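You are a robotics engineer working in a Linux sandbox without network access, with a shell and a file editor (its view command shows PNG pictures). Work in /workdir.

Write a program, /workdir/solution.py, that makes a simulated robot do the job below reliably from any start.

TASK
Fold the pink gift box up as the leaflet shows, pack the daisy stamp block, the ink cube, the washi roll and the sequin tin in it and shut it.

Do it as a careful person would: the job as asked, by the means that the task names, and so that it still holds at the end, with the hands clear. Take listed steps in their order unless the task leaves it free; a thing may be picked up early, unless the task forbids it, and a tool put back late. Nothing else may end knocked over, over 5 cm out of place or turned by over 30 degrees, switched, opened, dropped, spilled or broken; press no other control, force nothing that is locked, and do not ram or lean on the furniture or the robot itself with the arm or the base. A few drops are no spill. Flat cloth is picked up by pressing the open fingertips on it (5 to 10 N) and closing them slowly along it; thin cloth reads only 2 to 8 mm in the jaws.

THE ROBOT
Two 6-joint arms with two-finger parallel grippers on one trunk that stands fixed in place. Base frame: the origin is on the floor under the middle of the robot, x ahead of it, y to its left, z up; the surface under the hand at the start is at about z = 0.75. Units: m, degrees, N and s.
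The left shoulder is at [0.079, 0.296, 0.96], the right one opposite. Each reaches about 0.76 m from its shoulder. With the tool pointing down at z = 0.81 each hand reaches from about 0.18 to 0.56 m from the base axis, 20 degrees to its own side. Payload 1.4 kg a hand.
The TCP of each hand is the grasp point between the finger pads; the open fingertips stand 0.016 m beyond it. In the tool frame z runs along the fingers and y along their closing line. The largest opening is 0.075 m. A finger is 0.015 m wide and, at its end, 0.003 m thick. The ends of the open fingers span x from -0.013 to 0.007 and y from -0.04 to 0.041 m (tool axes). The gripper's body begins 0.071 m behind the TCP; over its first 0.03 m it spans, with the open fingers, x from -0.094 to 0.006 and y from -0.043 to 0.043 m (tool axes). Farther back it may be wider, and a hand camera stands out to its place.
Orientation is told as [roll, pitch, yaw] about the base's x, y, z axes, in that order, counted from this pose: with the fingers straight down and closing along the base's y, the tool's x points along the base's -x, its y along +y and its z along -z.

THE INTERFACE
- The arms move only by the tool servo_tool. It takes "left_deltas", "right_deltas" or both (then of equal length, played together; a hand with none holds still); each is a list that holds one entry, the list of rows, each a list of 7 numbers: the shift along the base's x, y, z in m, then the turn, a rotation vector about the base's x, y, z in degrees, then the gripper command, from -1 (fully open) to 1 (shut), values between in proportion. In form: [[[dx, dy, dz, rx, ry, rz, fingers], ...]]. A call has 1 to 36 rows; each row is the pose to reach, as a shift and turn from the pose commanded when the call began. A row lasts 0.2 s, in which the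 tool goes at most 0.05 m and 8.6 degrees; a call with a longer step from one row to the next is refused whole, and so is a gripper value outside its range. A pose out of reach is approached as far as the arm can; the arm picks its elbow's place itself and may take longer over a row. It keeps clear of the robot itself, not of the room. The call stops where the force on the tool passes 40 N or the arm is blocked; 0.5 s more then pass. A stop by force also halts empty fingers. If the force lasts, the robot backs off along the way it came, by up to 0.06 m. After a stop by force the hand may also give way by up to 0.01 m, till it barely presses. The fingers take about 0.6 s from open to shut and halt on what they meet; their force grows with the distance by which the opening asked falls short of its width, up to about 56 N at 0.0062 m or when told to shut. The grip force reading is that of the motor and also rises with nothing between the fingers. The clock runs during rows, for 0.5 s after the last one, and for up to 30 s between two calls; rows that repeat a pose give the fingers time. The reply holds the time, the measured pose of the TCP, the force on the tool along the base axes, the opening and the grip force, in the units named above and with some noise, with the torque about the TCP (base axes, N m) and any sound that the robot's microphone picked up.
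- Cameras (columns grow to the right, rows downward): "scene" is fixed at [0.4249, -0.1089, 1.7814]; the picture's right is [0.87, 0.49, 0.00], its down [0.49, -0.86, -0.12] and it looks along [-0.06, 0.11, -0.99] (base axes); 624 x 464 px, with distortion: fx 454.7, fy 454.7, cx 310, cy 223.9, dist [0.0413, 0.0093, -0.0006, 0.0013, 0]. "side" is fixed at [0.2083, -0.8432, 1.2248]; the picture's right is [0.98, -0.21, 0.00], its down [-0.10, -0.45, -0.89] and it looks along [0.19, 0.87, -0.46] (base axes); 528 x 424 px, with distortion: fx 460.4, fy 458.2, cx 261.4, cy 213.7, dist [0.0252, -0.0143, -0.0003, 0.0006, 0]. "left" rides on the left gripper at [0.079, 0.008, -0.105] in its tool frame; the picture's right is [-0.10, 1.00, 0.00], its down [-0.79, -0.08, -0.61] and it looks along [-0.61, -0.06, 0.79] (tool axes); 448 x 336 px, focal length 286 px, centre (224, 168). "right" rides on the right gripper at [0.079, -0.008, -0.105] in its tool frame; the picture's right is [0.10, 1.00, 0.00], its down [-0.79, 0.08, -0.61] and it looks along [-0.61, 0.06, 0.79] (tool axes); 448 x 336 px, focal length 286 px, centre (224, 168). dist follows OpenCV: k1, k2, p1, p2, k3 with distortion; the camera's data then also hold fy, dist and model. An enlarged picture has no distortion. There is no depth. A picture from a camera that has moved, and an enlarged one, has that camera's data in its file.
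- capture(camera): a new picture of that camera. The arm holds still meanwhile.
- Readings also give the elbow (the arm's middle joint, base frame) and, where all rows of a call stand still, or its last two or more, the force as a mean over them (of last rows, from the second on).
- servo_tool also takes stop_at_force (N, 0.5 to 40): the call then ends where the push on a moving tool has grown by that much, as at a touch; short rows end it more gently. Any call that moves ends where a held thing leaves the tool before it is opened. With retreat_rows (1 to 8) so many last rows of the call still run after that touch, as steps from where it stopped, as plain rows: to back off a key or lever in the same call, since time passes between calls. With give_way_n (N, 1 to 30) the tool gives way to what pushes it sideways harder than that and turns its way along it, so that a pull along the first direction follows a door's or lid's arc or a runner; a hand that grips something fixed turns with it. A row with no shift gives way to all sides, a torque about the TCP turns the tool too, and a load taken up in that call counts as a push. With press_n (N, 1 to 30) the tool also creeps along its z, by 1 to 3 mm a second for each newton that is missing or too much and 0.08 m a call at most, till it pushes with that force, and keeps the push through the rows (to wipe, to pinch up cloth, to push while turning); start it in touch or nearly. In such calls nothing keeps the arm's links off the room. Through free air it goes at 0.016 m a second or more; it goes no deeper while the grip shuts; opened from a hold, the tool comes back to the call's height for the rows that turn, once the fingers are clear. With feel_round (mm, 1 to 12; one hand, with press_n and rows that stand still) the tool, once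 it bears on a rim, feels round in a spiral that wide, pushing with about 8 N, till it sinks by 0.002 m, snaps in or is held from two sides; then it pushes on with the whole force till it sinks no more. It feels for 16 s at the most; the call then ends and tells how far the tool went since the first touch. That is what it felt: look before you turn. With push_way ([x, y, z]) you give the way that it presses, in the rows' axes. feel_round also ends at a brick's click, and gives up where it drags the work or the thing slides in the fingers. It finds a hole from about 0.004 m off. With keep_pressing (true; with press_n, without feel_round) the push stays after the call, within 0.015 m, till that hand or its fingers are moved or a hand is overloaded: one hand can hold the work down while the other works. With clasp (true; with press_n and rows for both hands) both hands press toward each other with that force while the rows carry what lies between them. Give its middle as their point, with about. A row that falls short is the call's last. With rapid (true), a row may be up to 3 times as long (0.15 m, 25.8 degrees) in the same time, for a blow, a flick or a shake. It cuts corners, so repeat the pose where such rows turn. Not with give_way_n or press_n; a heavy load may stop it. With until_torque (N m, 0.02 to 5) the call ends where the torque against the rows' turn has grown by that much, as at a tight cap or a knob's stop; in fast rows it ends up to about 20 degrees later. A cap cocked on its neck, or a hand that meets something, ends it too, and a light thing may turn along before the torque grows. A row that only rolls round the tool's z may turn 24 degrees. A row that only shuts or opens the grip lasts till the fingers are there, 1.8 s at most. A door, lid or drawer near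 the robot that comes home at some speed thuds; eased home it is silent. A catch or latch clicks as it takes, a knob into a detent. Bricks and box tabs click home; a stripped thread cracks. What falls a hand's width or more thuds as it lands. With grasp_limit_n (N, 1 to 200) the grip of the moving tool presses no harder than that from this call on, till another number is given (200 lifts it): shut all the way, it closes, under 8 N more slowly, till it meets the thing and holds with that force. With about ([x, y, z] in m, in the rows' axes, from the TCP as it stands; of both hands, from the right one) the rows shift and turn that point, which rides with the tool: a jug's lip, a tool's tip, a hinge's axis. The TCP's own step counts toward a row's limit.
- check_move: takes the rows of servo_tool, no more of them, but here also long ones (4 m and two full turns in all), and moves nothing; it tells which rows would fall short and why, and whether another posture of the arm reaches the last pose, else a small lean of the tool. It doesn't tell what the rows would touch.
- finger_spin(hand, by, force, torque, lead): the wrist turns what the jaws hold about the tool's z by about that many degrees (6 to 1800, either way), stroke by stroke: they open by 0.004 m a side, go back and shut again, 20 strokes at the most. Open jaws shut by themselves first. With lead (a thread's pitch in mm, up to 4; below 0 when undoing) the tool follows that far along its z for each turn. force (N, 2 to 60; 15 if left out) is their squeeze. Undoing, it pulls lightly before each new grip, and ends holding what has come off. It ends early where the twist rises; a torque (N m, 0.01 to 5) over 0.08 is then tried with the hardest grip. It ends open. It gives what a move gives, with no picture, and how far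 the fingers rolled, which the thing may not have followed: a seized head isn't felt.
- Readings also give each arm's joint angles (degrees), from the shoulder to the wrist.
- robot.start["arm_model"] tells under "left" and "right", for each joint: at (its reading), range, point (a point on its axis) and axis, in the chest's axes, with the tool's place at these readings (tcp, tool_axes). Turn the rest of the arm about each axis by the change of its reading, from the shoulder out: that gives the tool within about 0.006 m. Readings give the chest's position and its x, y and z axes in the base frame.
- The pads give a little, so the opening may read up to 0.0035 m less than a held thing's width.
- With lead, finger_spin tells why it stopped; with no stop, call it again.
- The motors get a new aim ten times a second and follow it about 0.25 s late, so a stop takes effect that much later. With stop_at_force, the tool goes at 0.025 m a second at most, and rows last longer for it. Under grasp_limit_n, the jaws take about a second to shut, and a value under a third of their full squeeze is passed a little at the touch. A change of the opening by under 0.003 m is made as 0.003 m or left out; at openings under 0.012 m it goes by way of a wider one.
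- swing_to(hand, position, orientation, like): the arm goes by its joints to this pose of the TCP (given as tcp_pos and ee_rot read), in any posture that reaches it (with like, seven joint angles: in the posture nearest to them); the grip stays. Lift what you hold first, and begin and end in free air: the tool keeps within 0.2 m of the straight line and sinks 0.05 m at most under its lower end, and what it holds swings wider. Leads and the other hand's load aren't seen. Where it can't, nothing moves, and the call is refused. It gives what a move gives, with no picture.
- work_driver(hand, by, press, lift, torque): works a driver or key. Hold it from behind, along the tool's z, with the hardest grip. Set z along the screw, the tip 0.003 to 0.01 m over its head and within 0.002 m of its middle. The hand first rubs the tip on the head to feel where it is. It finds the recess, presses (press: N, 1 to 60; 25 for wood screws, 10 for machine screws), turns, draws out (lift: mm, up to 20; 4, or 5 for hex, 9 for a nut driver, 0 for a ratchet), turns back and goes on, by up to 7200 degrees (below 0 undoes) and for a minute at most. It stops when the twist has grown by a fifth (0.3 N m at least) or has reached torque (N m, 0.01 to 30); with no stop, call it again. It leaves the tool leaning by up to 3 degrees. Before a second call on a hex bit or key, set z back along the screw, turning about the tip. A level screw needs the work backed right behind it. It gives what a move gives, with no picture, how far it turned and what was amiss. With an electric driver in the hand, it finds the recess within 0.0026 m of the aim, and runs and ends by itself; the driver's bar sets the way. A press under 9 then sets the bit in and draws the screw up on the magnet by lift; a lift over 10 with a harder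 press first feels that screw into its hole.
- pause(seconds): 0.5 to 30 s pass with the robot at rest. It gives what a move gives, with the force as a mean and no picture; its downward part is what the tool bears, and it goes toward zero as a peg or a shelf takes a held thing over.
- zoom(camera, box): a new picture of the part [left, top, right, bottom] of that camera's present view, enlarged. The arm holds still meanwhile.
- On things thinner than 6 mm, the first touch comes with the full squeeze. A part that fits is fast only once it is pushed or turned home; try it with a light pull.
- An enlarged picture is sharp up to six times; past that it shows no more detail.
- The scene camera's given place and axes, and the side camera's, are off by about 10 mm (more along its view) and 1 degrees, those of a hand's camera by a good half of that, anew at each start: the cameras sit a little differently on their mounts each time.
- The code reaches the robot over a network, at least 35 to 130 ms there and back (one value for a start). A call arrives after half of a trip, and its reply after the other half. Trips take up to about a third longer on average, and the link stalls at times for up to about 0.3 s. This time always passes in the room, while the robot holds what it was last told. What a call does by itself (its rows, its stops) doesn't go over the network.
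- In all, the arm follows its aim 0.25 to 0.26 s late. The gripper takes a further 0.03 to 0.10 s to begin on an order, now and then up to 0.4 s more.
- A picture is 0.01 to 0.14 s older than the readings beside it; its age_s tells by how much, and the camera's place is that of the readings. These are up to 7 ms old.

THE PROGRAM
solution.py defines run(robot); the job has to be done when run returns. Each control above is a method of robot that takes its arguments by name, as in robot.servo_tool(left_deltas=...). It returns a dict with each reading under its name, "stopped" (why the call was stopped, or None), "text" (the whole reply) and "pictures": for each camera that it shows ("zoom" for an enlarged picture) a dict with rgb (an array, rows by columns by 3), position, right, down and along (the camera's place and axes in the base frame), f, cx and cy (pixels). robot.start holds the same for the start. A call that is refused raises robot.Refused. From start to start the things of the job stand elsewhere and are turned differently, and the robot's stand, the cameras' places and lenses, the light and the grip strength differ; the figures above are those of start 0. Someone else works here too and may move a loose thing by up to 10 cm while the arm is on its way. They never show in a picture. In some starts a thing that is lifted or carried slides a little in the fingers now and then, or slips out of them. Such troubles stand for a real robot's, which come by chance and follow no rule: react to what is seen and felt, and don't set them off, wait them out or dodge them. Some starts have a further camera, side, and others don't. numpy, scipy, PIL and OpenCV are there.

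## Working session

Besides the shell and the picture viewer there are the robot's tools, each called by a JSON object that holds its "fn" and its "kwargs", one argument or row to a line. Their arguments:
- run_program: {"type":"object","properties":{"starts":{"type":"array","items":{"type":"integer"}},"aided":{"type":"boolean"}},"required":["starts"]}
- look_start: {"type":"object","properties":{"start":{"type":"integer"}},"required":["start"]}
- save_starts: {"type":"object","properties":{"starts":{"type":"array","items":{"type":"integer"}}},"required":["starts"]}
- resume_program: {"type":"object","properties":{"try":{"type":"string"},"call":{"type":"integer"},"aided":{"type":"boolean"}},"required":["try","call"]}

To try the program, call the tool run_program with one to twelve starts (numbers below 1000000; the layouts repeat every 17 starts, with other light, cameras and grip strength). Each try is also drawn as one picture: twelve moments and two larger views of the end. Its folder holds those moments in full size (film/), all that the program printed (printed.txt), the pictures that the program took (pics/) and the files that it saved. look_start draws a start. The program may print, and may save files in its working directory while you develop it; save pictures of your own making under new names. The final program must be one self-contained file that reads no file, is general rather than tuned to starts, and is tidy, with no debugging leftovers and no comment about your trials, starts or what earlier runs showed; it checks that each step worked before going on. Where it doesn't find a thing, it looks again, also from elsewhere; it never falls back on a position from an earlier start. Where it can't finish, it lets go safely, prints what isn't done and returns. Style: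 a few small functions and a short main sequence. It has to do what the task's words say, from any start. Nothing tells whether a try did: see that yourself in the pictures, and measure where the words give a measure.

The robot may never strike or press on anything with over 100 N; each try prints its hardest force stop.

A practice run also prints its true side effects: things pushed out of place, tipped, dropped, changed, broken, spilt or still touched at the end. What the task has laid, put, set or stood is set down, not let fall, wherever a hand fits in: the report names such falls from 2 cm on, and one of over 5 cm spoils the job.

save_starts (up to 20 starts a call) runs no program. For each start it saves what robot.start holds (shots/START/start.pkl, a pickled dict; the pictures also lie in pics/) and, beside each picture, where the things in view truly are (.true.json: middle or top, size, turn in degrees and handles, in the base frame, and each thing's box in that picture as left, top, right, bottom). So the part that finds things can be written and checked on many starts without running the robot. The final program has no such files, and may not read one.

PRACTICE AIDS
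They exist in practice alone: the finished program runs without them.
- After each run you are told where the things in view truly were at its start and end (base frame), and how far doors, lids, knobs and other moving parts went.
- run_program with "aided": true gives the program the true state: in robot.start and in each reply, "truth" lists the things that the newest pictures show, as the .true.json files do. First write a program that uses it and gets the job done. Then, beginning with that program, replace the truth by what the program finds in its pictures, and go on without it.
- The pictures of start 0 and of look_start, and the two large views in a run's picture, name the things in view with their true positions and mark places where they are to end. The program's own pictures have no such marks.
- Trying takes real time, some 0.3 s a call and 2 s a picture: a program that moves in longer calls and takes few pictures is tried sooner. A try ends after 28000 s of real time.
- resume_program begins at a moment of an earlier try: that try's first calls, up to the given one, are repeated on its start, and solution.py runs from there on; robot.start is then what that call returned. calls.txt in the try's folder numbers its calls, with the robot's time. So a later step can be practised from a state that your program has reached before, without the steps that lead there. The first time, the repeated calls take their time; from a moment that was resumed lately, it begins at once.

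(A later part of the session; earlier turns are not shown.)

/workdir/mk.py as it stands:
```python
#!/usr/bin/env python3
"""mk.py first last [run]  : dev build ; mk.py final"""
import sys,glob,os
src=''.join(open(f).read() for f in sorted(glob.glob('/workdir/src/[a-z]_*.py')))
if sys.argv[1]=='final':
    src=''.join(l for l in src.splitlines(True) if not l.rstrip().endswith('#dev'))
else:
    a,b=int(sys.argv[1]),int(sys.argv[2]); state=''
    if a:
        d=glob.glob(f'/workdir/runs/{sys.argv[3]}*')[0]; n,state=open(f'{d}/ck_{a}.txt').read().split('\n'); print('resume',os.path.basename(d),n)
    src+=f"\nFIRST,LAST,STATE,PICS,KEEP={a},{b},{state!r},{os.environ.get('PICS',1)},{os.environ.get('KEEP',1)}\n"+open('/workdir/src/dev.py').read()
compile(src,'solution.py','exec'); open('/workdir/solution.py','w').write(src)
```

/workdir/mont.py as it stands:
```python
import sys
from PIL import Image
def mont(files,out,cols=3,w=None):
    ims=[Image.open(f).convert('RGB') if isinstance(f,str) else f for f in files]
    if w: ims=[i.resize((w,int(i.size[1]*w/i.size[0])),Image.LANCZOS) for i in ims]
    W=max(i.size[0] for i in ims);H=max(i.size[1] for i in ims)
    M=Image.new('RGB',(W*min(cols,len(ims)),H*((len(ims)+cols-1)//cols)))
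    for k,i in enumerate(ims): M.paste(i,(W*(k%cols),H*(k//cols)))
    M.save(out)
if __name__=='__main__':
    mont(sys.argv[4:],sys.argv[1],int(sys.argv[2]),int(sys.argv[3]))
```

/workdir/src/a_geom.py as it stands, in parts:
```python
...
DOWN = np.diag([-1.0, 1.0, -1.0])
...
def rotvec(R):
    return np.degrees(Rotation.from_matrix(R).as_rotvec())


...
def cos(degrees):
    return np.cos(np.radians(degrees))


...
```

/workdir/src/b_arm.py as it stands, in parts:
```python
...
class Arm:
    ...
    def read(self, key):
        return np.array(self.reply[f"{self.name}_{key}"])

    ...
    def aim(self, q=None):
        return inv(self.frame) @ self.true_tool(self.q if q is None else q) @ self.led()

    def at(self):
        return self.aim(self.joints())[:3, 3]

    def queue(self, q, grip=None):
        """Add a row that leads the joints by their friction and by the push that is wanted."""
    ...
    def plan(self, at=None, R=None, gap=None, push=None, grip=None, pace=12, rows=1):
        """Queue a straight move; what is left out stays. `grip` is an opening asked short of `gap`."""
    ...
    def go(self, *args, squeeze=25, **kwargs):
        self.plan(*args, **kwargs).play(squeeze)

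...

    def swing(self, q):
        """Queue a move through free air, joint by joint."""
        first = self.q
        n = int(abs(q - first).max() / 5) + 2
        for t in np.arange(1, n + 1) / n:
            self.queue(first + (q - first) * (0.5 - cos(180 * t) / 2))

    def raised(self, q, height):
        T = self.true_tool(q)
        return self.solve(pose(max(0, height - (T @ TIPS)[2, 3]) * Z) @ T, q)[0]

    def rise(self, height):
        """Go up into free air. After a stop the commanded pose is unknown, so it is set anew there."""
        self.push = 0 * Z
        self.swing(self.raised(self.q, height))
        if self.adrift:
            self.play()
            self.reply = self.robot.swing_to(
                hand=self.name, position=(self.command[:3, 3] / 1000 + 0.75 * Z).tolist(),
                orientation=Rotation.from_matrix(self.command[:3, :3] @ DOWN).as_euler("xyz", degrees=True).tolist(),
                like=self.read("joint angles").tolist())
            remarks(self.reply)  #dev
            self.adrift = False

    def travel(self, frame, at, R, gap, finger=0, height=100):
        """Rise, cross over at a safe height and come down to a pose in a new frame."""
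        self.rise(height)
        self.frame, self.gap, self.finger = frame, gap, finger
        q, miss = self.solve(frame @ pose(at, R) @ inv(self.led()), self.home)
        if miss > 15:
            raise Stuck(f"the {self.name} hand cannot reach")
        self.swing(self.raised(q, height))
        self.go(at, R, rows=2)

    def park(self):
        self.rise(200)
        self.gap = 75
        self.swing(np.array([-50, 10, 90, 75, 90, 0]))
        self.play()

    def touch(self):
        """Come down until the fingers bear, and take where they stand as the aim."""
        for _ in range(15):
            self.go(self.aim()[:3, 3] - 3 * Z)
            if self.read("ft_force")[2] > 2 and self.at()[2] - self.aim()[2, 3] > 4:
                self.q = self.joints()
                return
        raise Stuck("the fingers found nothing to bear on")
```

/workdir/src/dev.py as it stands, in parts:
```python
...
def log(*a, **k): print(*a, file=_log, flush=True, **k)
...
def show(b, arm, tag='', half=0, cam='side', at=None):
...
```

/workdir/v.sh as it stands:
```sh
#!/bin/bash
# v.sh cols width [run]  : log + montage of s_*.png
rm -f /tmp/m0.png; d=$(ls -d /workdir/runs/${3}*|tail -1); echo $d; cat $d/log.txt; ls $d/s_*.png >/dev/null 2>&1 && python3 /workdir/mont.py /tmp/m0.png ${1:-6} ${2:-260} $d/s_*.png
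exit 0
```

```bash
cd /workdir && cat src/c_box.py src/d_eye.py
```

```text
# ---------------------------------------------------------------- the box
# In the box's frame x points to the side that is far from the robot, y to the front wall.

def mirrored(half):
    return half + [(-x, y) for x, y in half[::-1]]


def cut_pattern():
    """Each panel's parent, the way it sticks out, its crease's place that way, its outline."""
    panels = {
        "base": (None, Y, 0, mirrored([(96.5, -86.5), (96.5, 86.5)])),
        "front": ("base", Y, 86.5, mirrored([(97.7, 86.5), (97.7, 134.7)])),
        "top": ("front", Y, 134.7, mirrored([(93.5, 134.7), (93.5, 141.3)])),
        "inner": ("top", Y, 141.3, mirrored([(93.5, 141.3), (91, 186.5), (70, 186.5),
                                             (70, 189.3), (36, 189.3), (36, 186.5)])),
        "back": ("base", -Y, 86.5, mirrored([(96.5, -134.7), (96.5, -86.5)])),
        "lid": ("back", -Y, 134.7, mirrored([(92.3, -297.5), (92.3, -134.7)])),
        "flap": ("lid", -Y, 297.5, mirrored([(76, -336.5), (87.5, -297.5)])),
    }
    for s, which in ((1, "far"), (-1, "near")):
        side = f"{which} side"
        for name, parent, out, crease, outline in (
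                ("side", "base", s * X, 96.5, [(96.5, -83.3), (144.5, -83.3), (144.5, 83.3), (96.5, 83.3)]),
                ("front ear", side, Y, 83.3,
                 [(99.5, 83.3), (142.6, 83.3), (142.6, 122), (133, 142.3), (99.5, 142.3)]),
                ("back ear", side, -Y, 83.3,
                 [(99.5, -138.3), (133, -138.3), (142.6, -119), (142.6, -83.3), (99.5, -83.3)]),
                ("wing", "lid", s * X, 92.3, [(92.3, -290), (132, -274.5), (132, -184), (125, -170),
                                              (116, -156), (105, -145.5), (92.3, -140)])):
            panels[f"{which} {name}"] = (parent, out, crease, [(s * x, y) for x, y in outline][::s])
    return panels


PANELS = cut_pattern()
SLOTS = [[(a, 77.5), (a, 81.7), (b, 81.7), (b, 77.5)] for a, b in ((35, 71.2), (-71.2, -35))]
HALF_CARD = 1.5


def inside(outline, points):
    a = np.array(outline)
    d, y = np.roll(a, -1, 0) - a, points[:, 1, None] - a[:, 1]
    crossed = ((y < 0) != (y < d[:, 1])) & (points[:, 0, None] < a[:, 0] + y * d[:, 0] / (d[:, 1] + 1e-9))
    return crossed.sum(1) % 2 == 1


def rim_points():
    """Points round all panels: place, outward normal, panel number, whether the edge is cut."""
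    outlines = [panel[3] for panel in PANELS.values()]
    found = []
    for number, outline in [*enumerate(outlines), *((0, slot) for slot in SLOTS)]:
        corners = np.c_[outline, np.zeros(len(outline))]
        for a, edge in zip(corners, np.roll(corners, -1, 0) - corners):
            n = int(norm(edge) / 4)
            found += [(a + edge * (k + 0.5) / n, np.cross(edge, Z) / norm(edge), number) for k in range(n)]
    points, normals, numbers = map(np.array, zip(*found))
    beyond = sum(inside(outline, points + 0.2 * normals).astype(int) for outline in outlines + SLOTS)
    return points, normals, numbers, beyond != 1


RIM, RIM_NORMAL, RIM_PANEL, RIM_CUT = rim_points()


def panel_poses(place, angles):
    poses = {None: place @ pose(HALF_CARD * Z)}
    for name, (parent, out, crease, _) in PANELS.items():
        poses[name] = poses[parent] @ about(crease * out, np.cross(out, Z), angles[name])
    return np.array([poses[name] for name in PANELS])


# ---------------------------------------------------------------- seeing

class View:
    """A picture, with the place of its camera and maps for finding the card's edges."""

    def __init__(self, picture, camera):
        self.rgb, self.camera = picture["rgb"], camera
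        self.focal, self.centre = picture["f"], np.array([picture["cx"], picture["cy"]])
        r, g, b = cv2.GaussianBlur(self.rgb.astype(np.float32), (0, 0), 0.7).transpose(2, 0, 1)
        self.tint = 0.65 * r + 0.35 * b - g
        self.pink = self.tint / (g + 20)
        dark = cv2.morphologyEx(np.uint8(r < 62), cv2.MORPH_OPEN, np.ones((7, 7)))
        self.clear = 1 - cv2.dilate(dark, np.ones((9, 9))).astype(np.float32)

    def pixels(self, points):
        """Where points given in the camera's frame appear."""
        return points[..., :2] / np.maximum(points[..., 2:], 1) * self.focal + self.centre

    def nearest_edges(self, pixels, normals, reach):
        """How far along each normal the pink ends; nan where it does not."""
        t = np.arange(-reach - 3, reach + 3.1, 0.5)
        line = pixels[:, None] + normals[:, None] * t[:, None]
        tint, pink, clear = (sample(image, line) for image in (self.tint, self.pink, self.clear))
        drop = 1 - (0.6 * tint[:, 8:-4] + 0.4 * tint[:, 10:-2]) / np.maximum(tint[:, 2:-10], 1)
        slope = tint[:, 4:-8] - tint[:, 8:-4]
        good = (slope >= np.roll(slope, 1, 1)) & (slope > np.roll(slope, -1, 1)) & (slope > 2)
        good &= (pink[:, :-12] > 0.1) & (clear[:, 6:-6] + clear[:, 12:] > 1.99) & (drop > 0.3)
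        merit = good * (1 + np.minimum(drop, 0.8) - 0.5 * abs(t[6:-6]) / reach)
        near = merit.argmax(1)[:, None] + np.arange(3, 9)
        weight = np.take_along_axis(np.maximum(-np.diff(tint), 1e-6), near, 1)
        return np.where(good.any(1), (weight * t[near]).sum(1) / weight.sum(1) + 0.25, np.nan)


def sample(image, pixels):
    return cv2.remap(image, np.float32(pixels - 0.5), None, cv2.INTER_LINEAR)


def on_rim(poses, offset=0):
    """The rim points on the faces that the camera sees; poses and points are in its frame."""
    facing = -np.sign((poses[:, :3, 2] * poses[:, :3, 3]).sum(1))
    points = RIM + offset + HALF_CARD * facing[RIM_PANEL, None] * Z
    return np.einsum("nij,nj->ni", poses[RIM_PANEL, :3, :3], points) + poses[RIM_PANEL, :3, 3]


def card_depth(poses, points):
    """At what fraction of the way to each point the line of sight first meets card."""
    depth = np.full(len(points), np.inf)
    for back, panel in zip(inv(poses), PANELS.values()):
        rays = points @ back[:3, :3].T
        t = (np.sign(back[2, 3]) * HALF_CARD - back[2, 3]) / (rays[:, 2] + 1e-9)
        met = (t > 0) & inside(panel[3], back[:3, 3] + rays * t[:, None])
        depth[met] = np.minimum(depth, t)[met]
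    return depth


def measure_edges(view, poses, reach):
    """The rim points that should show as an edge: number, pixel, normal, offset of the edge seen."""
    points, outer = on_rim(poses), on_rim(poses, 4 * RIM_NORMAL)
    pixels = view.pixels(points)
    normals = (view.pixels(on_rim(poses, np.cross(Z, RIM_NORMAL))) - pixels) @ [[0, -1], [1, 0]]
    normals /= norm(normals, axis=1)[:, None] + 1e-9
    width = ((view.pixels(outer) - pixels) * normals).sum(1)
    normals *= np.sign(width)[:, None]
    cut_shows = RIM_CUT & (((outer - points) * points).sum(1) < -norm(points, axis=1))
    shown = (card_depth(poses, points) > 1 - 2 / norm(points, axis=1)) & (points[:, 2] > 30)
    shown &= (cut_shows | np.isinf(card_depth(poses, outer))) & (abs(width) > 0.5)
    shown = np.flatnonzero(shown & (sample(view.clear, pixels[None])[0] > 0.99))
    offsets = view.nearest_edges(pixels[shown], normals[shown], reach) if len(shown) else np.zeros(0)
    return shown, pixels[shown], normals[shown], offsets


def fit_edges(views, model, spread, x, reaches):
    """Fit x so that model(x), the panel poses in each view's frame, lies on the edges seen.

    Returns x, its remaining uncertainty, and the edges met less half of those missed.
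    """
    for reach in reaches:
        now, moved = model(x), [model(x + 0.01 * e) for e in np.eye(len(x))]
        J, offsets = [], []
        for k, view in enumerate(views):
            shown, pixels, normals, offset = measure_edges(view, now[k], reach)
            J.append([((view.pixels(on_rim(m[k])[shown]) - pixels) * normals).sum(1) * 100 for m in moved])
            offsets.append(offset)
        J, offsets, step = np.hstack(J).T, np.nan_to_num(np.hstack(offsets), nan=1e4), 0 * x
        for sharpness in range(2, 8):
            weight = (2 / reach / (1 + ((offsets - J @ step) * sharpness / reach) ** 2)) ** 2
            known = J.T @ (J * weight[:, None]) + np.diag(spread ** -2.0)
            step = np.linalg.solve(known, J.T @ (weight * offsets) - x / spread ** 2)
        x = x + step
    met = abs(offsets - J @ step) < 1.5
    return x, np.sqrt(np.diag(inv(known))), met.sum() - 0.5 * (~met).sum()


CELL = 4
GRID = np.stack(np.meshgrid(np.arange(0, 900, CELL), np.arange(-800, 600, CELL), [0], indexing="ij"), -1)[:, :, 0]


def from_above(view, image, height):
    return sample(image, view.pixels(apply(inv(view.camera), GRID + height * Z)))


class Bench:
    """The robot's arms and cameras, and what is known of the box."""

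    def __init__(self, robot):
        self.robot, self.left, self.right = robot, Arm(robot, "left"), Arm(robot, "right")
        self.scene, self.scene_fix = robot.start["pictures"]["scene"], np.eye(4)
        self.place, self.angles = np.eye(4), dict.fromkeys(PANELS, 0.0)

    def scene_view(self, points=None):
        """An undistorted picture from the scene camera, enlarged to the given points."""
        size = np.array(self.scene["rgb"].shape[1::-1])
        corners = np.array([0 * size, size])
        if points is not None:
            whole = View(self.scene, self.scene_fix @ stated_pose(self.scene))
            pixels = whole.pixels(apply(inv(whole.camera), points))
            corners = np.clip([pixels.min(0) - 25, pixels.max(0) + 25], [[0], [40]], [size - 40, size])
        picture = self.robot.zoom(camera="scene", box=corners.astype(int).ravel().tolist())["pictures"]["zoom"]
        return View(picture, self.scene_fix @ stated_pose(picture))

    def hand_view(self, arm):
        picture = self.robot.capture(camera=arm.name)["pictures"][arm.name]
        q = arm.solve(stated_pose(picture) @ inv(arm.mount), arm.q, False)[0]
        view = View(picture, arm.true_camera(q, arm.way, arm.errors))
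        view.posture = q, arm.way
        return view

    def crease(self, name):
        """A frame on a panel's crease: x points into the parent panel, z out of its inner face."""
        parent, out, distance, _ = PANELS[name]
        T = panel_poses(self.place, self.angles)[list(PANELS).index(parent)]
        return T @ pose(distance * out, np.c_[-out, np.cross(out, Z), Z])

    def look(self, arm, guesses=({},), loose=()):
        """Measure where the box lies and how far the guessed and the loose creases are folded."""
        views = [self.scene_view(on_rim(panel_poses(self.place, self.angles))), self.hand_view(arm)]
        names = [*guesses[0], *loose]
        spread = np.r_[20, 20, 8, [15] * len(names), [1.5] * 3, [0.3] * 3, 1, 1]
        keep('look', views=[(v.rgb, v.focal, v.centre, v.camera) for v in views], place=self.place, angles=dict(self.angles), guesses=guesses, loose=loose, truth=self.robot.truth)  #dev

        def unpack(x, guess):
            angles = {**self.angles, **guess}
            angles.update({name: angles[name] + change for name, change in zip(names, x[3:])})
            return self.place @ pose((x[0], x[1], 0), turn(Z, x[2])), angles

        def attempt(guess):
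            def model(x):
                poses = panel_poses(*unpack(x, guess))
                return [inv(views[0].camera @ pose((*x[-2:], 0))) @ poses,
                        inv(views[1].camera @ nudge(x[-8:-2])) @ poses]
            return *fit_edges(views, model, spread, 0 * spread, (30, 20, 12, 7, 4, 3)), guess

        x, doubt, score, guess = max(map(attempt, guesses), key=lambda result: result[2])
        if score < 60:
            raise Stuck("the box is not seen as it should be")
        self.place, self.angles = unpack(x, guess)
        report(self, names, score, x, doubt)  #dev


def find_blank(bench):
    """Find the flat blank from above, and true the scene camera up on it."""
    view = bench.scene_view()
    seen = np.float32(from_above(view, view.pink, 3) > 0.15)
    seen -= 0.5 * from_above(view, view.clear, 3)
    patch = GRID[:175, :175] - GRID[87, 87]
    matches = []
    for yaw in range(-180, 180, 4):
        points = patch.reshape(-1, 3) @ turn(Z, yaw)
        shape = np.any([inside(panel[3], points) for panel in PANELS.values()], 0)
        overlap = cv2.filter2D(seen, -1, np.float32(shape).reshape(175, 175), borderType=cv2.BORDER_CONSTANT)
        matches.append((overlap.max(), yaw, overlap.argmax()))
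    _, yaw, cell = max(matches)
    rough = pose(GRID.reshape(-1, 3)[cell], turn(Z, yaw))
    view = bench.scene_view(apply(rough, RIM))

    def place(x):
        return rough @ pose((x[0], x[1], 0), turn(Z, x[2]))

    x, _, score = fit_edges([view], lambda x: [inv(view.camera @ nudge(x[3:])) @ panel_poses(place(x), bench.angles)],
                            np.r_[50, 50, 20, 10, 10, 20, 1, 1, 0.5], np.zeros(9), (20, 12, 7, 4, 3, 3))
    log('blank', place(x)[:2, 3], yaw, x, score)  #dev
    if score < 150:
        raise Stuck("the flat box was not found")
    bench.place, bench.scene_fix = place(x), view.camera @ nudge(x[3:]) @ inv(view.camera) @ bench.scene_fix


def true_mount(views, mount):
    """Where the camera sits on the hand, from where it sees the corners of the open fingertips."""
    corners = np.array([[6.4, -38.7, 15], [6.4, 38.7, 15]])
    red = np.float32(np.percentile([view.rgb[..., 0] for view in views], 60, axis=0))
    window = np.stack(np.meshgrid(np.arange(-35, 35, 0.25), np.arange(-45, 45, 0.25)), -1)

    def expected(x):
        return views[0].pixels(apply(inv(pose(x[:3], turn(Z, x[3])) @ mount), corners))

    seen = []
    for pixel in expected(np.zeros(4)):
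        patch = sample(red, pixel + window)
        parts = cv2.connectedComponents(np.uint8(patch < (patch[-1].min() + np.median(patch[:40])) / 2))[1]
        finger = parts == parts[-1, patch[-1].argmin()]
        top = finger.any(1).argmax()
        seen.append(pixel + [window[top, finger[top + 6], 0].mean(), window[top, 0, 1]])
    x = least_squares(lambda x: (expected(x) - seen).ravel(), np.zeros(4)).x
    log('mount', x)  #dev
    return pose(x[:3], turn(Z, x[3])) @ mount


def calibrate(bench, arm, viewpoints):
    """Learn from views of the flat blank how far the arm's readings are off."""
    flat, views = panel_poses(bench.place, bench.angles), []
    for at, R in viewpoints:
        arm.travel(np.eye(4), at, R, 75, height=90)
        views.append(bench.hand_view(arm))
    arm.mount = true_mount(views, arm.mount)

    def refit(errors, count, reaches):
        def model(x):
            return [inv(arm.true_camera(*view.posture, x)) @ flat for view in views[:count]]
        errors, _, score = fit_edges(views[:count], model, ERROR_SPREAD, errors, reaches)
        return score, tuple(errors)

    wrist_errors = [np.r_[0, 0, 0, a, b, np.zeros(19)] for a in (-5, 0, 5) for b in (-4, 0, 4)]
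    score, errors = max(refit(errors, 2, (40, 30, 20, 12, 7, 4)) for errors in wrist_errors)
    for count in range(3, len(views) + 1):
        score, errors = refit(np.array(errors), count, (25, 12, 6, 3))
        log(score, end=' ')  #dev
    log('cal', arm.name, np.array(errors))  #dev
    if score < 70 * len(views):
        raise Stuck(f"the {arm.name} hand could not be trued up")
    arm.errors = np.array(errors)
```

```bash
cd /workdir && cat src/e_steps.py src/dev.py off.py
```

```text
# ---------------------------------------------------------------- the job

def viewpoints(bench, arm, targets):
    """Hand poses, varied in all joints, from which its camera looks at points of the blank."""
    for k, (out, sideways, spin) in enumerate([(10, 0, 0), (15, -20, 50), (20, 0, 90), (5, 25, 40),
                                               (-10, 0, 0), (15, 20, -50), (20, 0, -90), (5, -25, -40)]):
        target = apply(bench.place, (0, targets[k % len(targets)], 0))
        dx, dy, _ = target - arm.points[0]
        for more in range(0, 40, 5):
            R = turn(Z, np.degrees(np.arctan2(dy, dx))) @ turn(Y, -out - more) @ turn(X, sideways) @ turn(Z, spin) @ DOWN
            camera, sight = R @ (82, 0, -122) + 100 * Z, R @ (-0.5, 0, 0.87)
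            at = target - camera + sight * camera[2] / sight[2] + 100 * Z
            if at[0] > 230 and arm.solve(pose(at, R) @ inv(TIPS), arm.home)[1] < 1:
                yield at, R
                break


def prepare(bench):
    bench.left.park()
    bench.right.park()
    find_blank(bench)
    true_box(bench)  #dev
    for arm, targets in ((bench.right, (-130, 60, 90)), (bench.left, (100, 130))):
        calibrate(bench, arm, viewpoints(bench, arm, targets))
        arm.park()


def stroke(bench, arm, name, length, along, spin, over, roll=40, near=False):
    """Stand one finger on the parent panel, clamp the free edge with the other and roll the hand."""
    def tilted(degrees):
        return turn(Y, degrees) @ turn(Z, spin) @ DOWN

    angle, inner = bench.angles[name], -np.sign(spin)
    flat = angle < 10
    foot = min(70 - length * cos(angle) - HALF_CARD * sin(angle), 5 if near else 0.75 * length)
    arm.travel(bench.crease(name), (foot, along, 10), tilted(-2.8 if flat else 2), 58 if near else 75, inner, height=0 if arm.near else 80)
    arm.settle()
    arm.touch()
    show(bench, arm, 'touch')  #dev
    foot = arm.at()[0]

    def span(tilt):
        rise = min(length * sin(angle) + foot * sin(tilt), 0.98 * length)
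        return foot * cos(tilt) + np.sqrt(length ** 2 - rise ** 2)

    if flat:
        arm.finger = 0.3 * inner
        if near:
            foot = 1
            arm.go(grip=length + foot, rows=4, squeeze=40)
            show(bench, arm, 'slid')  #dev
            arm.gap = arm.opening()
        arm.go(push=-22 * Z)
        arm.go(grip=span(0) - 16, rows=4, squeeze=15)
        arm.q, arm.gap, arm.finger = arm.joints(), arm.opening(), inner
    else:
        arm.plan(push=-22 * Z).go(gap=span(0))
    show(bench, arm, 'clamp')  #dev
    for tilt in np.linspace(0, roll, 11)[1:]:
        arm.plan(R=tilted(tilt), gap=span(tilt), grip=span(tilt) - 8)
    arm.play(squeeze=15)
    show(bench, arm, 'roll')  #dev
    if angle > 35 and over:
        arm.go(gap=foot * sin(over) / sin(over - roll), grip=foot * sin(over) / sin(over - roll), rows=6, squeeze=20)
        show(bench, arm, 'shut', 60)  #dev
        if arm.opening() < 28:
            bench.robot.pause(seconds=15)
            show(bench, arm, 'held')  #dev
    arm.go(gap=75, push=-8 * Z)
    arm.plan(push=0 * Z).go((foot, along, 60), tilted(0))
    show(bench, arm, 'off')  #dev


def raise_side(bench, name):
    arm = bench.right
    s = 1 if name == "near side" else -1
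    arm.near = False
    for _ in range(5):
        if bench.angles[name] > 82:
            return
        stroke(bench, arm, name, 48, -30 * s, 90 * s, 160)
        arm.near = True
        bench.look(arm, [{name: angle} for angle in range(0, 106, 15)])
    raise Stuck(f"the {name} would not stand up")


def from_end(sv, tilt=20):
    """The hand closes across the box and leans toward the front (sv = 1) or the back."""
    return turn(X, -tilt * sv) @ turn(Z, -90 * sv) @ DOWN


def hold(bench, arm, at, R, gap=60):
    """Press the card to the table with both open fingertips."""
    arm.travel(bench.place, (*at, 10), R, gap)
    arm.touch()
    arm.go(push=-22 * Z)
    show(bench, arm, 'hold')  #dev


def fold_ear(bench, arm, su, sv, over):
    """Sweep an ear round with one finger and pinch it toward its side wall."""
    out, inward, reach = sv * Y, -su * X, 42
    hinge = np.array([96.5 * su, 83.3 * sv, 16]) + 6 * out
    start = hinge + reach * out - 22 * inward
    R = arm.first_reachable(bench.place, [start - 6 * inward, hinge + reach * (0.3 * inward - 0.8 * out)],
                            (turn(Y, -lean) @ turn(Z, spin * sv) @ turn(Y, 17) @ DOWN
                             for lean in range(0, 40, 4) for spin in range(90, 60, -5)))
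    start -= abs(R[0, 2]) * 25 * inward
    backing = hinge * [1, 1, 3] - 20 * out
    arm.travel(bench.place, start, R, 12, su * sv, height=75)
    arm.settle(2)
    show(bench, arm, 'start %s' % rotvec(R @ DOWN).round())  #dev
    for angle in np.linspace(0, over, 11):
        tip = hinge + reach * (cos(angle - 2) * out + sin(angle - 2) * inward)
        outside = backing - np.interp(angle, (120, over), (22, 3)) * inward
        arm.plan(tip, gap=abs((tip - outside) @ R[:, 1]),
                 push=1.5 * (cos(min(angle, 90)) * inward - sin(angle) * out), pace=8)
        if round(angle / over * 10) in (10,): arm.play(); show(bench, arm, round(angle), 0)  #dev
    arm.play()
    bench.robot.pause(seconds=10)
    arm.plan(hinge + 5 * out + 45 * inward, gap=70, push=0 * Z).go(hinge + 25 * out + 45 * inward + 55 * Z)
    show(bench, arm, 'off')  #dev


def ears(bench, sv):
    cheat(bench); bench.left.adrift = bench.right.adrift = True  #dev
    arm, other = (bench.left, bench.right)[::sv]
    arm.park()
    hold(bench, other, (0, -118 * sv), from_end(-sv))
    for su in (-1, 1):
        fold_ear(bench, arm, su, sv, 145)


def carry(bench, arm, at, R, goal):
    """Take the box by a standing wall and slide it to a new place."""
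    arm.travel(bench.place, at, R, 45, height=80)
    arm.settle(2)
    arm.go(gap=3, grip=0, squeeze=20)
    show(bench, arm, 'took')  #dev
    arm.frame = bench.place = goal
    arm.go(at, R, grip=0, pace=8, squeeze=20)
    arm.plan(gap=45).go(np.add(at, 45 * Z))
    show(bench, arm, 'put')  #dev


def place(bench):
    cheat(bench); bench.left.adrift = bench.right.adrift = True  #dev
    carry(bench, bench.right, (-96.5, -30, 25), turn(Z, 90) @ DOWN, pose((405, -160, 0), turn(Z, -13)))


def lift_front(bench):
    cheat(bench); bench.left.adrift = bench.right.adrift = True  #dev
    bench.right.near = False
    stroke(bench, bench.right, "inner", 45.2, -20, 90, 0, 55, True)
    cheat(bench); bench.right.near = True  #dev
    stroke(bench, bench.right, "inner", 45.2, -20, 90, 0, 45)


def toward(degrees):
    return cos(degrees) * Y + sin(degrees) * Z


def roll_front(bench):
    arm = bench.left

    def lean(degrees):
        return turn(X, -degrees) @ DOWN

    def tip(front, over):
        return (86.5 * Y + HALF_CARD * Z + 48.2 * toward(front) + 6.6 * toward(front + max(over - 90, 10))
                + 26 * toward(front + over) + HALF_CARD * toward(front + over - 90))

    arm.park()
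    hold(bench, bench.right, (-25, -35), lean(-22), 4)
    cheat(bench)  #dev
    arm.travel(bench.place, (0, 197, 6), lean(38), 0, -1, height=80)
    arm.settle()
    show(bench, arm, 'start')  #dev
    arm.plan((0, 182, 7), pace=6).go((0, 165, 18), pace=6)
    show(bench, arm, 'under')  #dev
    for front, over, tilt, gap in ((0, 80, 35, 0), (15, 85, 35, 0), (30, 85, 32, 25), (42, 85, 30, 52),
                                   (58, 85, 30, 52), (72, 88, 30, 52), (85, 92, 30, 48), (88, 105, 28, 40),
                                   (88, 120, 20, 35), (88, 135, 12, 29), (88, 150, 5, 23), (88, 170, 0, 15)):
        push = 4.5 * toward(front + min(over, 105) + 90) + 1.5 * toward(front + min(over, 105))
        R = arm.first_reachable(bench.place, [tip(front, over)], (turn(X, -tilt) @ turn(Y, -k) @ DOWN for k in range(0, 42, 3)))
        arm.go(tip(front, over), R, gap, push)
        show(bench, arm, (front, over, round(rotvec(R @ DOWN)[1])), 80 * (over in (105, 135)))  #dev
    arm.go(gap=9, grip=0, rows=4, squeeze=40)
    show(bench, arm, 'squeezed', 80)  #dev
    arm.go(gap=40)
    arm.park()
    show(bench, arm, 'off', 110, at=(0, 86, 25))  #dev


STEPS = [("prepare", prepare), ("near", lambda b: raise_side(b, "near side")), ("far", lambda b: raise_side(b, "far side")), ("place", place), ("lift", lift_front), ("back ears", lambda b: ears(b, -1)), ("front ears", lambda b: ears(b, 1)), ("front", roll_front)]
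import pickle, time, base64, zlib, traceback
_log = open('log.txt', 'w'); _t0 = time.time(); _kept = [0]
np.set_printoptions(linewidth=220, suppress=True, precision=1)
def log(*a, **k): print(*a, file=_log, flush=True, **k)
def keep(name, **data):
    _kept[0] += 1
    if KEEP: pickle.dump(data, open('%s_%03d.pkl' % (name, _kept[0]), 'wb'))
def remarks(r):
    extra = [l for l in r['text'].split('\n') if not l.startswith(('time', 'left_', 'right_', 'chest', 'stops so far', 'left joints', 'right joints'))]
    if extra: log('TEXT', extra)
def short(n): return ''.join(w[0] for w in n.split()) if ' ' in n else n
def true_angles(robot):
    out = {}
    for t in robot.truth:
        if 'now' in t:
            n = t['name'].replace('pink gift box ', '').replace('right', 'near').replace('left', 'far').replace('lid ', '').replace(' wall', '').replace('wall ', '')
            out[n] = t['now']
    return out
def true_box(b):
    t = [t for t in b.robot.truth if t['name'] == 'pink gift box']
    if not t: return None
    T = pose(world(t[0]['centre']) - 1.5 * Z, turn(Z, t[0]['yaw'] - 180))
    if not hasattr(b, 'to_mine'): b.to_mine = b.place @ inv(T)
    d = between(np.eye(4), inv(b.place) @ b.to_mine @ T)
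    return np.r_[d[[0, 1, 2, 5]], t[0]['tilt']].round().astype(int)
def cheat(b):
    b.robot.capture(camera='scene')
    b.angles.update({k: v for k, v in true_angles(b.robot).items() if k in b.angles})
    t = [t for t in b.robot.truth if t['name'] == 'pink gift box']
    b.place = b.to_mine @ pose(world(t[0]['centre']) * [1, 1, 0], turn(Z, t[0]['yaw'] - 180)); b.place[2, 3] = 0
    log('cheat', b.place[:2, 3], rotvec(b.place[:3, :3])[2].round(), ' '.join('%s:%.0f' % (short(k), v) for k, v in b.angles.items() if abs(v) > 1))
def report(b, names, score, x, doubt):
    ta = true_angles(b.robot)
    log('  look', b.place[:2, 3].round(), round(rotvec(b.place[:3, :3])[2], 1), 'sc', int(score), 'off', true_box(b), ' '.join('%s %.0f(%s)' % (short(n), b.angles[n], ta.get(n, '?')) for n in names))
def show(b, arm, tag='', half=0, cam='side', at=None):
    p = arm.at(); F = arm.frame[:3, :3].T
    if half and PICS:
        c = b.robot.cams.get(cam) or b.robot.cams['scene']; cam = cam if cam in b.robot.cams else 'scene'
        d = apply(inv(stated_pose(c)), apply(arm.frame, p + 10 * Z if at is None else at)); x, y = d[:2] / d[2] * c['f'] + [c['cx'], c['cy']]; w = half / d[2] * c['f']; H, W = c['shape']
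        try: b.robot.zoom(camera=cam, box=[int(max(0, x - w)), int(max(0, y - w * H / W)), int(min(W, x + w)), int(min(H, y + w * H / W))]); _kept[0] += 1; cv2.imwrite('s_%03d.png' % _kept[0], cv2.putText(b.robot.last['pictures']['zoom']['rgb'][..., ::-1].copy(), str(tag), (5, 35), 0, 1.2, (0, 255, 255), 2))
        except b.robot.Refused as e: log(e)
    log(tag, arm.name[0], p.round().astype(int), 'e', (p - arm.aim()[:3, 3]).round().astype(int), 'F', (F @ arm.read('ft_force')).round().astype(int), 'Ty%.1f' % (F @ arm.read('torque'))[1], 'o%.0f/%.0f' % (arm.opening(), arm.read('grasp_force')),
        'box', true_box(b), ' '.join('%s:%.0f' % (short(k), v) for k, v in sorted(true_angles(b.robot).items()) if abs(v - b.robot.shown.get(k, 0)) > 0.9))
    b.robot.shown.update({k: v for k, v in true_angles(b.robot).items() if abs(v - b.robot.shown.get(k, 0)) > 0.9})
class Spy:
    def __init__(s, robot):
        s.r = robot; s.start = robot.start; s.Refused = robot.Refused; s.n = 0; s.truth = robot.start.get('truth', []); s.shown = {}
        s.cams = {k: {**{a: b for a, b in v.items() if a != 'rgb'}, 'shape': v['rgb'].shape[:2]} for k, v in robot.start.get('pictures', {}).items()}
    def __getattr__(s, k):
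        def f(**a):
            s.n += 1; s.last = getattr(s.r, k)(**a); s.truth = s.last.get('truth') or s.truth; s.time = s.last.get('time', s.__dict__.get('time', 0)); return s.last
        return f
def save(b, i):
    arm = lambda a: {**a.__dict__, 'robot': None, 'reply': {k: v for k, v in a.reply.items() if k.startswith(('left', 'right'))}}
    d = {**b.__dict__, 'robot': (b.robot.n, b.robot.cams), 'left': arm(b.left), 'right': arm(b.right), 'scene': {**b.scene, 'rgb': 0 * b.scene['rgb']}}
    open('ck_%d.txt' % i, 'w').write('%d\n' % b.robot.n + base64.b64encode(zlib.compress(pickle.dumps(d))).decode())
def run(robot):
    robot = Spy(robot)
    if STATE:
        d = pickle.loads(zlib.decompress(base64.b64decode(STATE))); b = Bench.__new__(Bench); b.__dict__.update(d); robot.n, robot.cams = d['robot']; b.robot = robot
        for h in ('left', 'right'): a = Arm.__new__(Arm); a.__dict__.update(d[h]); a.robot = robot; setattr(b, h, a)
    else: b = Bench(robot)
    for i, (name, step) in list(enumerate(STEPS))[FIRST:LAST + 1]:
        try: step(b)
        except Exception as e: log('FAILED', name, repr(e), traceback.format_exc()[-500:] if not isinstance(e, Stuck) else ''); break
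        save(b, i + 1); log('== done', i, name, 'call', robot.n, 'sim', round(robot.time), 'real', round(time.time() - _t0))
import glob,pickle
exec(''.join(l for f in sorted(glob.glob('/workdir/src/[a-z]_*.py')) for l in open(f) if not l.rstrip().endswith('#dev')))
from PIL import Image
np.set_printoptions(linewidth=200,suppress=True,precision=1)
class Fake:
    def __init__(s,i): s.start=pickle.load(open(f'/workdir/shots/{i}/start.pkl','rb'))
def draw(view,poses,reach=4,z=1):
    im=cv2.resize(view.rgb,None,fx=z,fy=z); sh,px,n,o=measure_edges(view,poses,reach)
    for p,d in zip(px,o): cv2.circle(im,tuple((p*z).astype(int).tolist()),1,(0,255,0) if abs(d)<1.5 else (0,0,255),-1)
    return im
def grid(ims,cols,w=None):
    if w: ims=[cv2.resize(i,(w,int(w*.75)),interpolation=cv2.INTER_AREA) for i in ims]
    ims=ims+[0*ims[0]]*(-len(ims)%cols); Image.fromarray(np.vstack([np.hstack(ims[k:k+cols]) for k in range(0,len(ims),cols)])).save('/tmp/m0.png')
import zlib,base64
def load(run,i):
    d=pickle.loads(zlib.decompress(base64.b64decode(open(glob.glob(f'/workdir/runs/{run}*/ck_{i}.txt')[0]).read().split('\n')[1]))); b=Bench.__new__(Bench); b.__dict__.update(d)
    for h in ('left','right'): a=Arm.__new__(Arm); a.__dict__.update(d[h]); setattr(b,h,a)
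    return b
```

```bash
cd /workdir && ls runs | tail -5 && ls runs/036*/ runs/036*/film start0/pics && cat runs/036*/log.txt
```

```text
032_start9
033_start9
034_start9
035_start9
036_start9
runs/036_start9/:
calls.txt
ck_7.txt
film
film.png
log.txt
pics
printed.txt
solution.py

runs/036_start9/film:
00_312s.png
01_329s.png
02_351s.png
03_371s.png
04_393s.png
05_414s.png
06_459s.png
07_483s.png
08_511s.png
09_538s.png
10_567s.png
11_570s.png

start0/pics:
000_left.json
000_left.png
000_right.json
000_right.png
000_scene.json
000_scene.png
000_side.json
000_side.png
cheat [ 404.2 -166.5] -12.0 inner:41 fs:81 fbe:86 ns:79 nfe:-1 nbe:-1
hold r [  -2 -123    3] e [-3 -2 -3] F [-1  0 24] Ty-0.0 o60/0 box [0 0 0 0 0] fbe:86 fs:81 nbe:88 ns:80
start [-11.  14.  74.] l [-121  133   15] e [-1  2 -1] F [ 0 -1  0] Ty0.0 o12/0 box [0 0 0 0 0] inner:41 nfe:-1
145 l [-74  61  14] e [-3  6 -2] F [-3  3  1] Ty-0.0 o33/0 box [0 0 0 0 0] nfe:140 ns:83
off l [-50 113  70] e [ 1 -1 -1] F [-1  0 -1] Ty-0.0 o70/0 box [0 0 0 0 0] nfe:84 ns:80
TEXT ['stopped in row 22 (left hand): the held thing left the tool; the commanded pose is now the measured one']
start [-24.   1.  82.] l [121 134  11] e [-3  3 -5] F [ 3 -1 -2] Ty0.0 o12/0 box [ 7 -5  1 -3  0] ffe:-6 inner:35
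145 l [71 52 17] e [-1 -4  1] F [-5  2  0] Ty0.0 o37/0 box [-19 -15   1   4   0] top:-1
off l [ 52 116  68] e [ 1  2 -4] F [-1  1 -1] Ty-0.0 o70/0 box [-19 -14   0   4   0] 
== done 6 front ears call 257 sim 540 real 216
FAILED front Stuck('the fingers found nothing to bear on') 
```

View /workdir/start0/pics/000_side.png

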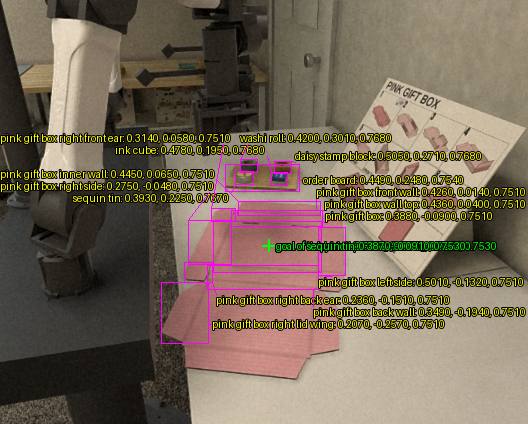

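```bash
cd /workdir && tail -30 runs/036*/calls.txt | cut -c1-200
```

```text
247 498.0 s servo_tool
248 508.5 s pause
249 510.9 s servo_tool
250 517.4 s servo_tool
251 518.1 s servo_tool
252 519.4 s servo_tool
253 520.2 s servo_tool
254 521.7 s servo_tool
255 527.4 s servo_tool
256 537.9 s pause
257 540.3 s servo_tool
258 543.1 s servo_tool
259 543.9 s swing_to
260 550.5 s servo_tool
261 558.3 s servo_tool
262 559.0 s servo_tool
263 559.8 s servo_tool
264 560.5 s servo_tool
265 561.3 s servo_tool
266 562.1 s servo_tool
267 562.8 s servo_tool
268 563.6 s servo_tool
269 564.4 s servo_tool
270 565.1 s servo_tool
271 565.9 s servo_tool
272 566.7 s servo_tool
273 567.4 s servo_tool
274 568.2 s servo_tool
275 569.0 s servo_tool
276 569.7 s servo_tool
```

View /workdir/runs/036_start9/film/11_570s.png

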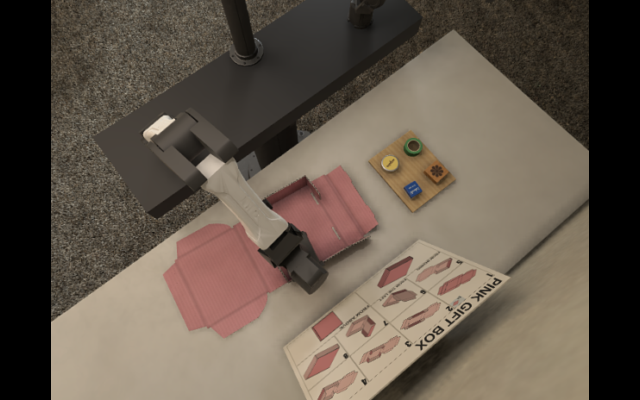

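```bash
cd /workdir && python3 - <<'E'
import re
s=open('src/b_arm.py').read()
s=s.replace('''    def swing(self, q):
        """Queue a move through free air, joint by joint."""
        first = self.q
        n = int(abs(q - first).max() / 5) + 2
        for t in np.arange(1, n + 1) / n:
            self.queue(first + (q - first) * (0.5 - cos(180 * t) / 2))
''','''    def swing(self, q, height):
        """Queue a move through free air, joint by joint, that stays above a height."""
        first = self.q
        n = int(abs(q - first).max() / 5) + 2
        for t in np.arange(1, n + 1) / n:
            self.queue(self.raised(first + (q - first) * (0.5 - cos(180 * t) / 2), height))
''')
s=s.replace("self.swing(self.raised(self.q, height))\n        if self.adrift","self.swing(self.raised(self.q, height), -50)\n        if self.adrift")
s=s.replace("""        self.swing(self.raised(q, height))
        self.go(at, R, rows=2)""","""        self.swing(self.raised(q, height), height)
        self.plan().go(at, R, rows=2)""")
s=s.replace("self.swing(np.array([-50, 10, 90, 75, 90, 0]))","self.swing(np.array([-50, 10, 90, 75, 90, 0]), 150)")
s=s.replace("""            self.go(self.aim()[:3, 3] - 3 * Z)
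""","""            self.go(self.aim()[:3, 3] - 3 * Z)
            if _ > 6: log('touch', self.at(), self.aim()[:3, 3], self.read('ft_force'))  #dev
""")
open('src/b_arm.py','w').write(s)
s=open('src/e_steps.py').read()
s=s.replace("su * sv, height=75)","su * sv, height=85)")
open('src/e_steps.py','w').write(s)
E
./mk.py 6 7 035
```

```text
resume 035_start9 233
```

{"fn": "resume_program", "kwargs": {
  "try": "035_start9",
  "call": 233,
  "aided": true
}}

```text
start 9: the program ran to its end; ended at 595 s after 55 calls; force stops 0; side effects: kit box is still touched; picture: runs/037_start9/film.png
truly, at the start (base frame, m): pink gift box middle [0.398, -0.153, 0.751], turned -177.0 degrees; daisy stamp block middle [0.499, 0.195, 0.768], turned -88.0 degrees; pink gift box inside top [0.398, -0.155, 0.753], turned -177.0 degrees; ink cube middle [0.497, 0.115, 0.768], turned -98.0 degrees; washi roll middle [0.409, 0.198, 0.768], turned 88.0 degrees; sequin tin middle [0.407, 0.118, 0.767], turned -82.0 degrees; order board middle [0.453, 0.156, 0.754], turned -92.0 degrees; pink gift box right front ear middle [0.272, -0.047, 0.751], turned to -0.0 degrees (shut 90.0, open 0.0); pink gift box right side middle [0.278, -0.16, 0.751], turned to 0.0 degrees (shut 90.0, open 0.0); pink gift box front wall middle [0.392, -0.043, 0.751], turned to -0.0 degrees (shut 90.0, open 0.0); pink gift box wall top middle [0.391, -0.015, 0.751], turned to -0.0 degrees (shut 90.0, open 0.0); pink gift box inner wall middle [0.389, 0.012, 0.751], turned to 0.0 degrees (shut 90.0, open 0.0); pink gift box right back ear middle [0.284, -0.27, 0.751], turned to 0.0 degrees (shut 90.0, open 0.0); pink gift box back wall middle [0.404, -0.264, 0.751], turned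 to -0.0 degrees (shut 90.0, open 0.0); pink gift box left front ear middle [0.513, -0.035, 0.751], turned to -0.0 degrees (shut 90.0, open 0.0); pink gift box left side middle [0.519, -0.147, 0.751], turned to 0.0 degrees (shut 90.0, open 0.0)
truly, at the end (base frame, m): pink gift box middle [0.416, -0.169, 0.751], turned 168.0 degrees; daisy stamp block middle [0.499, 0.195, 0.768], turned -88.0 degrees; pink gift box inside top [0.415, -0.17, 0.753], turned 168.0 degrees; ink cube middle [0.497, 0.115, 0.768], turned -98.0 degrees; washi roll middle [0.409, 0.198, 0.768], turned 88.0 degrees; sequin tin middle [0.407, 0.118, 0.767], turned -82.0 degrees; pink gift box right back ear middle [0.325, -0.235, 0.78], turned to 88.3 degrees (shut 90.0, open 0.0); pink gift box back wall middle [0.392, -0.277, 0.751], turned to 0.0 degrees (shut 90.0, open 0.0); pink gift box right side middle [0.317, -0.147, 0.775], turned to 79.3 degrees (shut 90.0, open 0.0); pink gift box left back ear middle [0.487, -0.271, 0.787], turned to 86.1 degrees (shut 90.0, open 0.0); pink gift box right front ear middle [0.363, -0.069, 0.781], turned to 84.7 degrees (shut 90.0, open 0.0); pink gift box left side middle [0.525, -0.192, 0.77], turned to 50.3 degrees (shut 90.0, open 0.0); pink gift box front wall middle [0.439, -0.06, 0.752], turned to 0.0 degrees (shut 90.0, open 0.0); pink gift box lid middle [0.37, -0.38, 0.751], turned to -0.0 degrees (shut 90.0, open 0.0); pink gift box wall top middle [0.445, -0.034, 0.752], turned to -0.1 degrees (shut 90.0, open 0.0); pink gift box right lid wing middle [0.261, -0.36, 0.752], turned to 0.0 degrees (shut 90.0, open 0.0)
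truly, parts that move: pink gift box right front ear turns from 90 (shut) to 0 (open) degrees: -0 at the start, -1.2 to 142.9 on the way, 84.7 at the end; pink gift box right side turns from 90 (shut) to 0 (open) degrees: 0 at the start, 0 to 84.4 on the way, 79.3 at the end; pink gift box front wall turns from 90 (shut) to 0 (open) degrees: -0 at the start, -0 to 2.5 on the way, 0 at the end; pink gift box wall top turns from 90 (shut) to 0 (open) degrees: -0 at the start, -0.8 to 9.1 on the way, -0.1 at the end; pink gift box inner wall turns from 90 (shut) to 0 (open) degrees: 0 at the start, 0 to 93.9 on the way, 46.4 at the end; pink gift box right back ear turns from 90 (shut) to 0 (open) degrees: 0 at the start, 0 to 88.4 on the way, 88.3 at the end; pink gift box back wall turns from 90 (shut) to 0 (open) degrees: -0 at the start, -0.1 to 2.3 on the way, 0 at the end; pink gift box left front ear turns from 90 (shut) to 0 (open) degrees: -0 at the start, -11.2 to 1.3 on the way, 1 at the end
```

```bash
cd /workdir && ./v.sh 4 390
```

```text
/workdir/runs/037_start9
cheat [ 404.2 -166.5] -12.0 inner:41 fs:81 fbe:86 ns:79 nfe:-1 nbe:-1
hold r [  -3 -123    3] e [-3 -3 -3] F [ 0  1 25] Ty0.1 o60/0 box [0 0 0 0 0] fbe:86 fs:81 nbe:88 ns:80
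start [-11.  14.  74.] l [-119  131   15] e [ 1  0 -1] F [1 0 1] Ty0.0 o12/0 box [0 0 0 0 0] inner:41 nfe:-1
145 l [-74  61  14] e [-3  5 -2] F [-3  3  0] Ty-0.1 o33/0 box [0 0 0 0 0] nfe:141 ns:83
off l [-53 115  68] e [-1  0 -3] F [-1  0 -1] Ty-0.1 o70/0 box [0 0 0 0 0] nfe:85 ns:79
start [-24.   1.  82.] l [124 133  15] e [-1  2 -1] F [3 1 1] Ty0.1 o12/0 box [0 0 1 0 0] ffe:-4 fs:32
145 l [71 52 18] e [-1 -4  2] F [-3  2  1] Ty-0.0 o34/0 box [0 0 0 0 0] ffe:1 fs:53 inner:36
off l [ 48 114  68] e [-3  0 -3] F [-1  0 -2] Ty0.0 o70/0 box [0 0 0 0 0] fs:50
== done 6 front ears call 256 sim 539 real 80
hold r [-27 -37   3] e [ 0 -3 -3] F [ 1 -3 24] Ty-0.1 o3/0 box [0 0 0 0 0] 
cheat [ 404.2 -166.5] -12.0 inner:41 fs:50 fbe:86 ns:79 nfe:85 nbe:88
start l [  0 197   5] e [ 0  0 -1] F [-1  0 -1] Ty-0.0 o0/27 box [0 0 0 0 0] 
under l [ -4 169  12] e [-4  4 -6] F [0 1 0] Ty-0.0 o0/26 box [0 0 0 0 0] inner:39
(0, 80, 0) l [ -2 140  30] e [-2 -7  2] F [ 0  4 -3] Ty-0.1 o0/26 box [0 0 0 0 0] front:2 inner:79 top:8
(15, 85, 0) l [  2 126  50] e [  2 -10   7] F [-1  3 -1] Ty-0.0 o0/26 box [0 0 0 0 0] inner:94 top:9
(30, 85, 0) l [ -1 103  66] e [ -1 -21  12] F [-4  1  0] Ty-0.1 o25/0 box [0 0 0 0 0] front:1 inner:46 top:-0
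(42, 85, 0) l [-6 96 61] e [ -6 -15   0] F [-4  2 -1] Ty-0.0 o52/0 box [0 0 0 0 0] 
(58, 85, 0) l [-8 84 59] e [ -8 -11  -7] F [-3  1  0] Ty-0.0 o52/0 box [0 0 0 0 0] 
(72, 88, 0) l [-9 74 50] e [ -9  -5 -15] F [-4  2  0] Ty-0.0 o52/0 box [0 0 0 0 0] 
(85, 92, 0) l [-10  68  36] e [-10   4 -23] F [-4  0  1] Ty0.0 o49/0 box [0 0 0 0 0] 
(88, 105, 0) l [-9 73 26] e [ -9  12 -26] F [-5  2  1] Ty-0.0 o40/0 box [0 0 0 0 0] 
(88, 120, -3) l [-13  68  21] e [-13   6 -24] F [-3  2  1] Ty-0.0 o35/0 box [0 0 0 0 0] 
(88, 135, -9) l [-16  71  13] e [-16   8 -25] F [ 4 -2  0] Ty-0.0 o29/0 box [0 0 0 0 0] 
(88, 150, -12) l [-14  72  11] e [-14   5 -21] F [-3  3  0] Ty0.0 o23/0 box [0 0 0 0 0] 
(88, 170, -15) l [-16  83   2] e [-16   8 -24] F [2 0 8] Ty0.1 o15/0 box [0 0 0 0 0] 
squeezed l [-14  82   5] e [-14   7 -20] F [-2  3  0] Ty-0.0 o1/0 box [0 0 0 0 0] 
off l [-264  605  230] e [-3 -7  0] F [2 2 2] Ty0.0 o75/0 box [0 0 0 0 0] 
== done 7 front call 288 sim 595 real 139
```

```bash
cd /workdir && python3 - <<'E'
s=open('src/e_steps.py').read()
s=s.replace("""    arm.travel(bench.place, start, R, 12, su * sv, height=85)
""","""    arm.travel(bench.place, start + 70 * Z, R, 12, su * sv, height=85)
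    show(bench, arm, 'above', 110)  #dev
    arm.go(start + 35 * Z); show(bench, arm, 'half', 110)  #dev
    arm.go(start)
""")
s=s.replace("show(bench, arm, 'start %s' % rotvec(R @ DOWN).round())","show(bench, arm, 'start %s' % rotvec(R @ DOWN).round(), 110)")
open('src/e_steps.py','w').write(s)
E
./mk.py 6 6 035
```

```text
resume 035_start9 233
```

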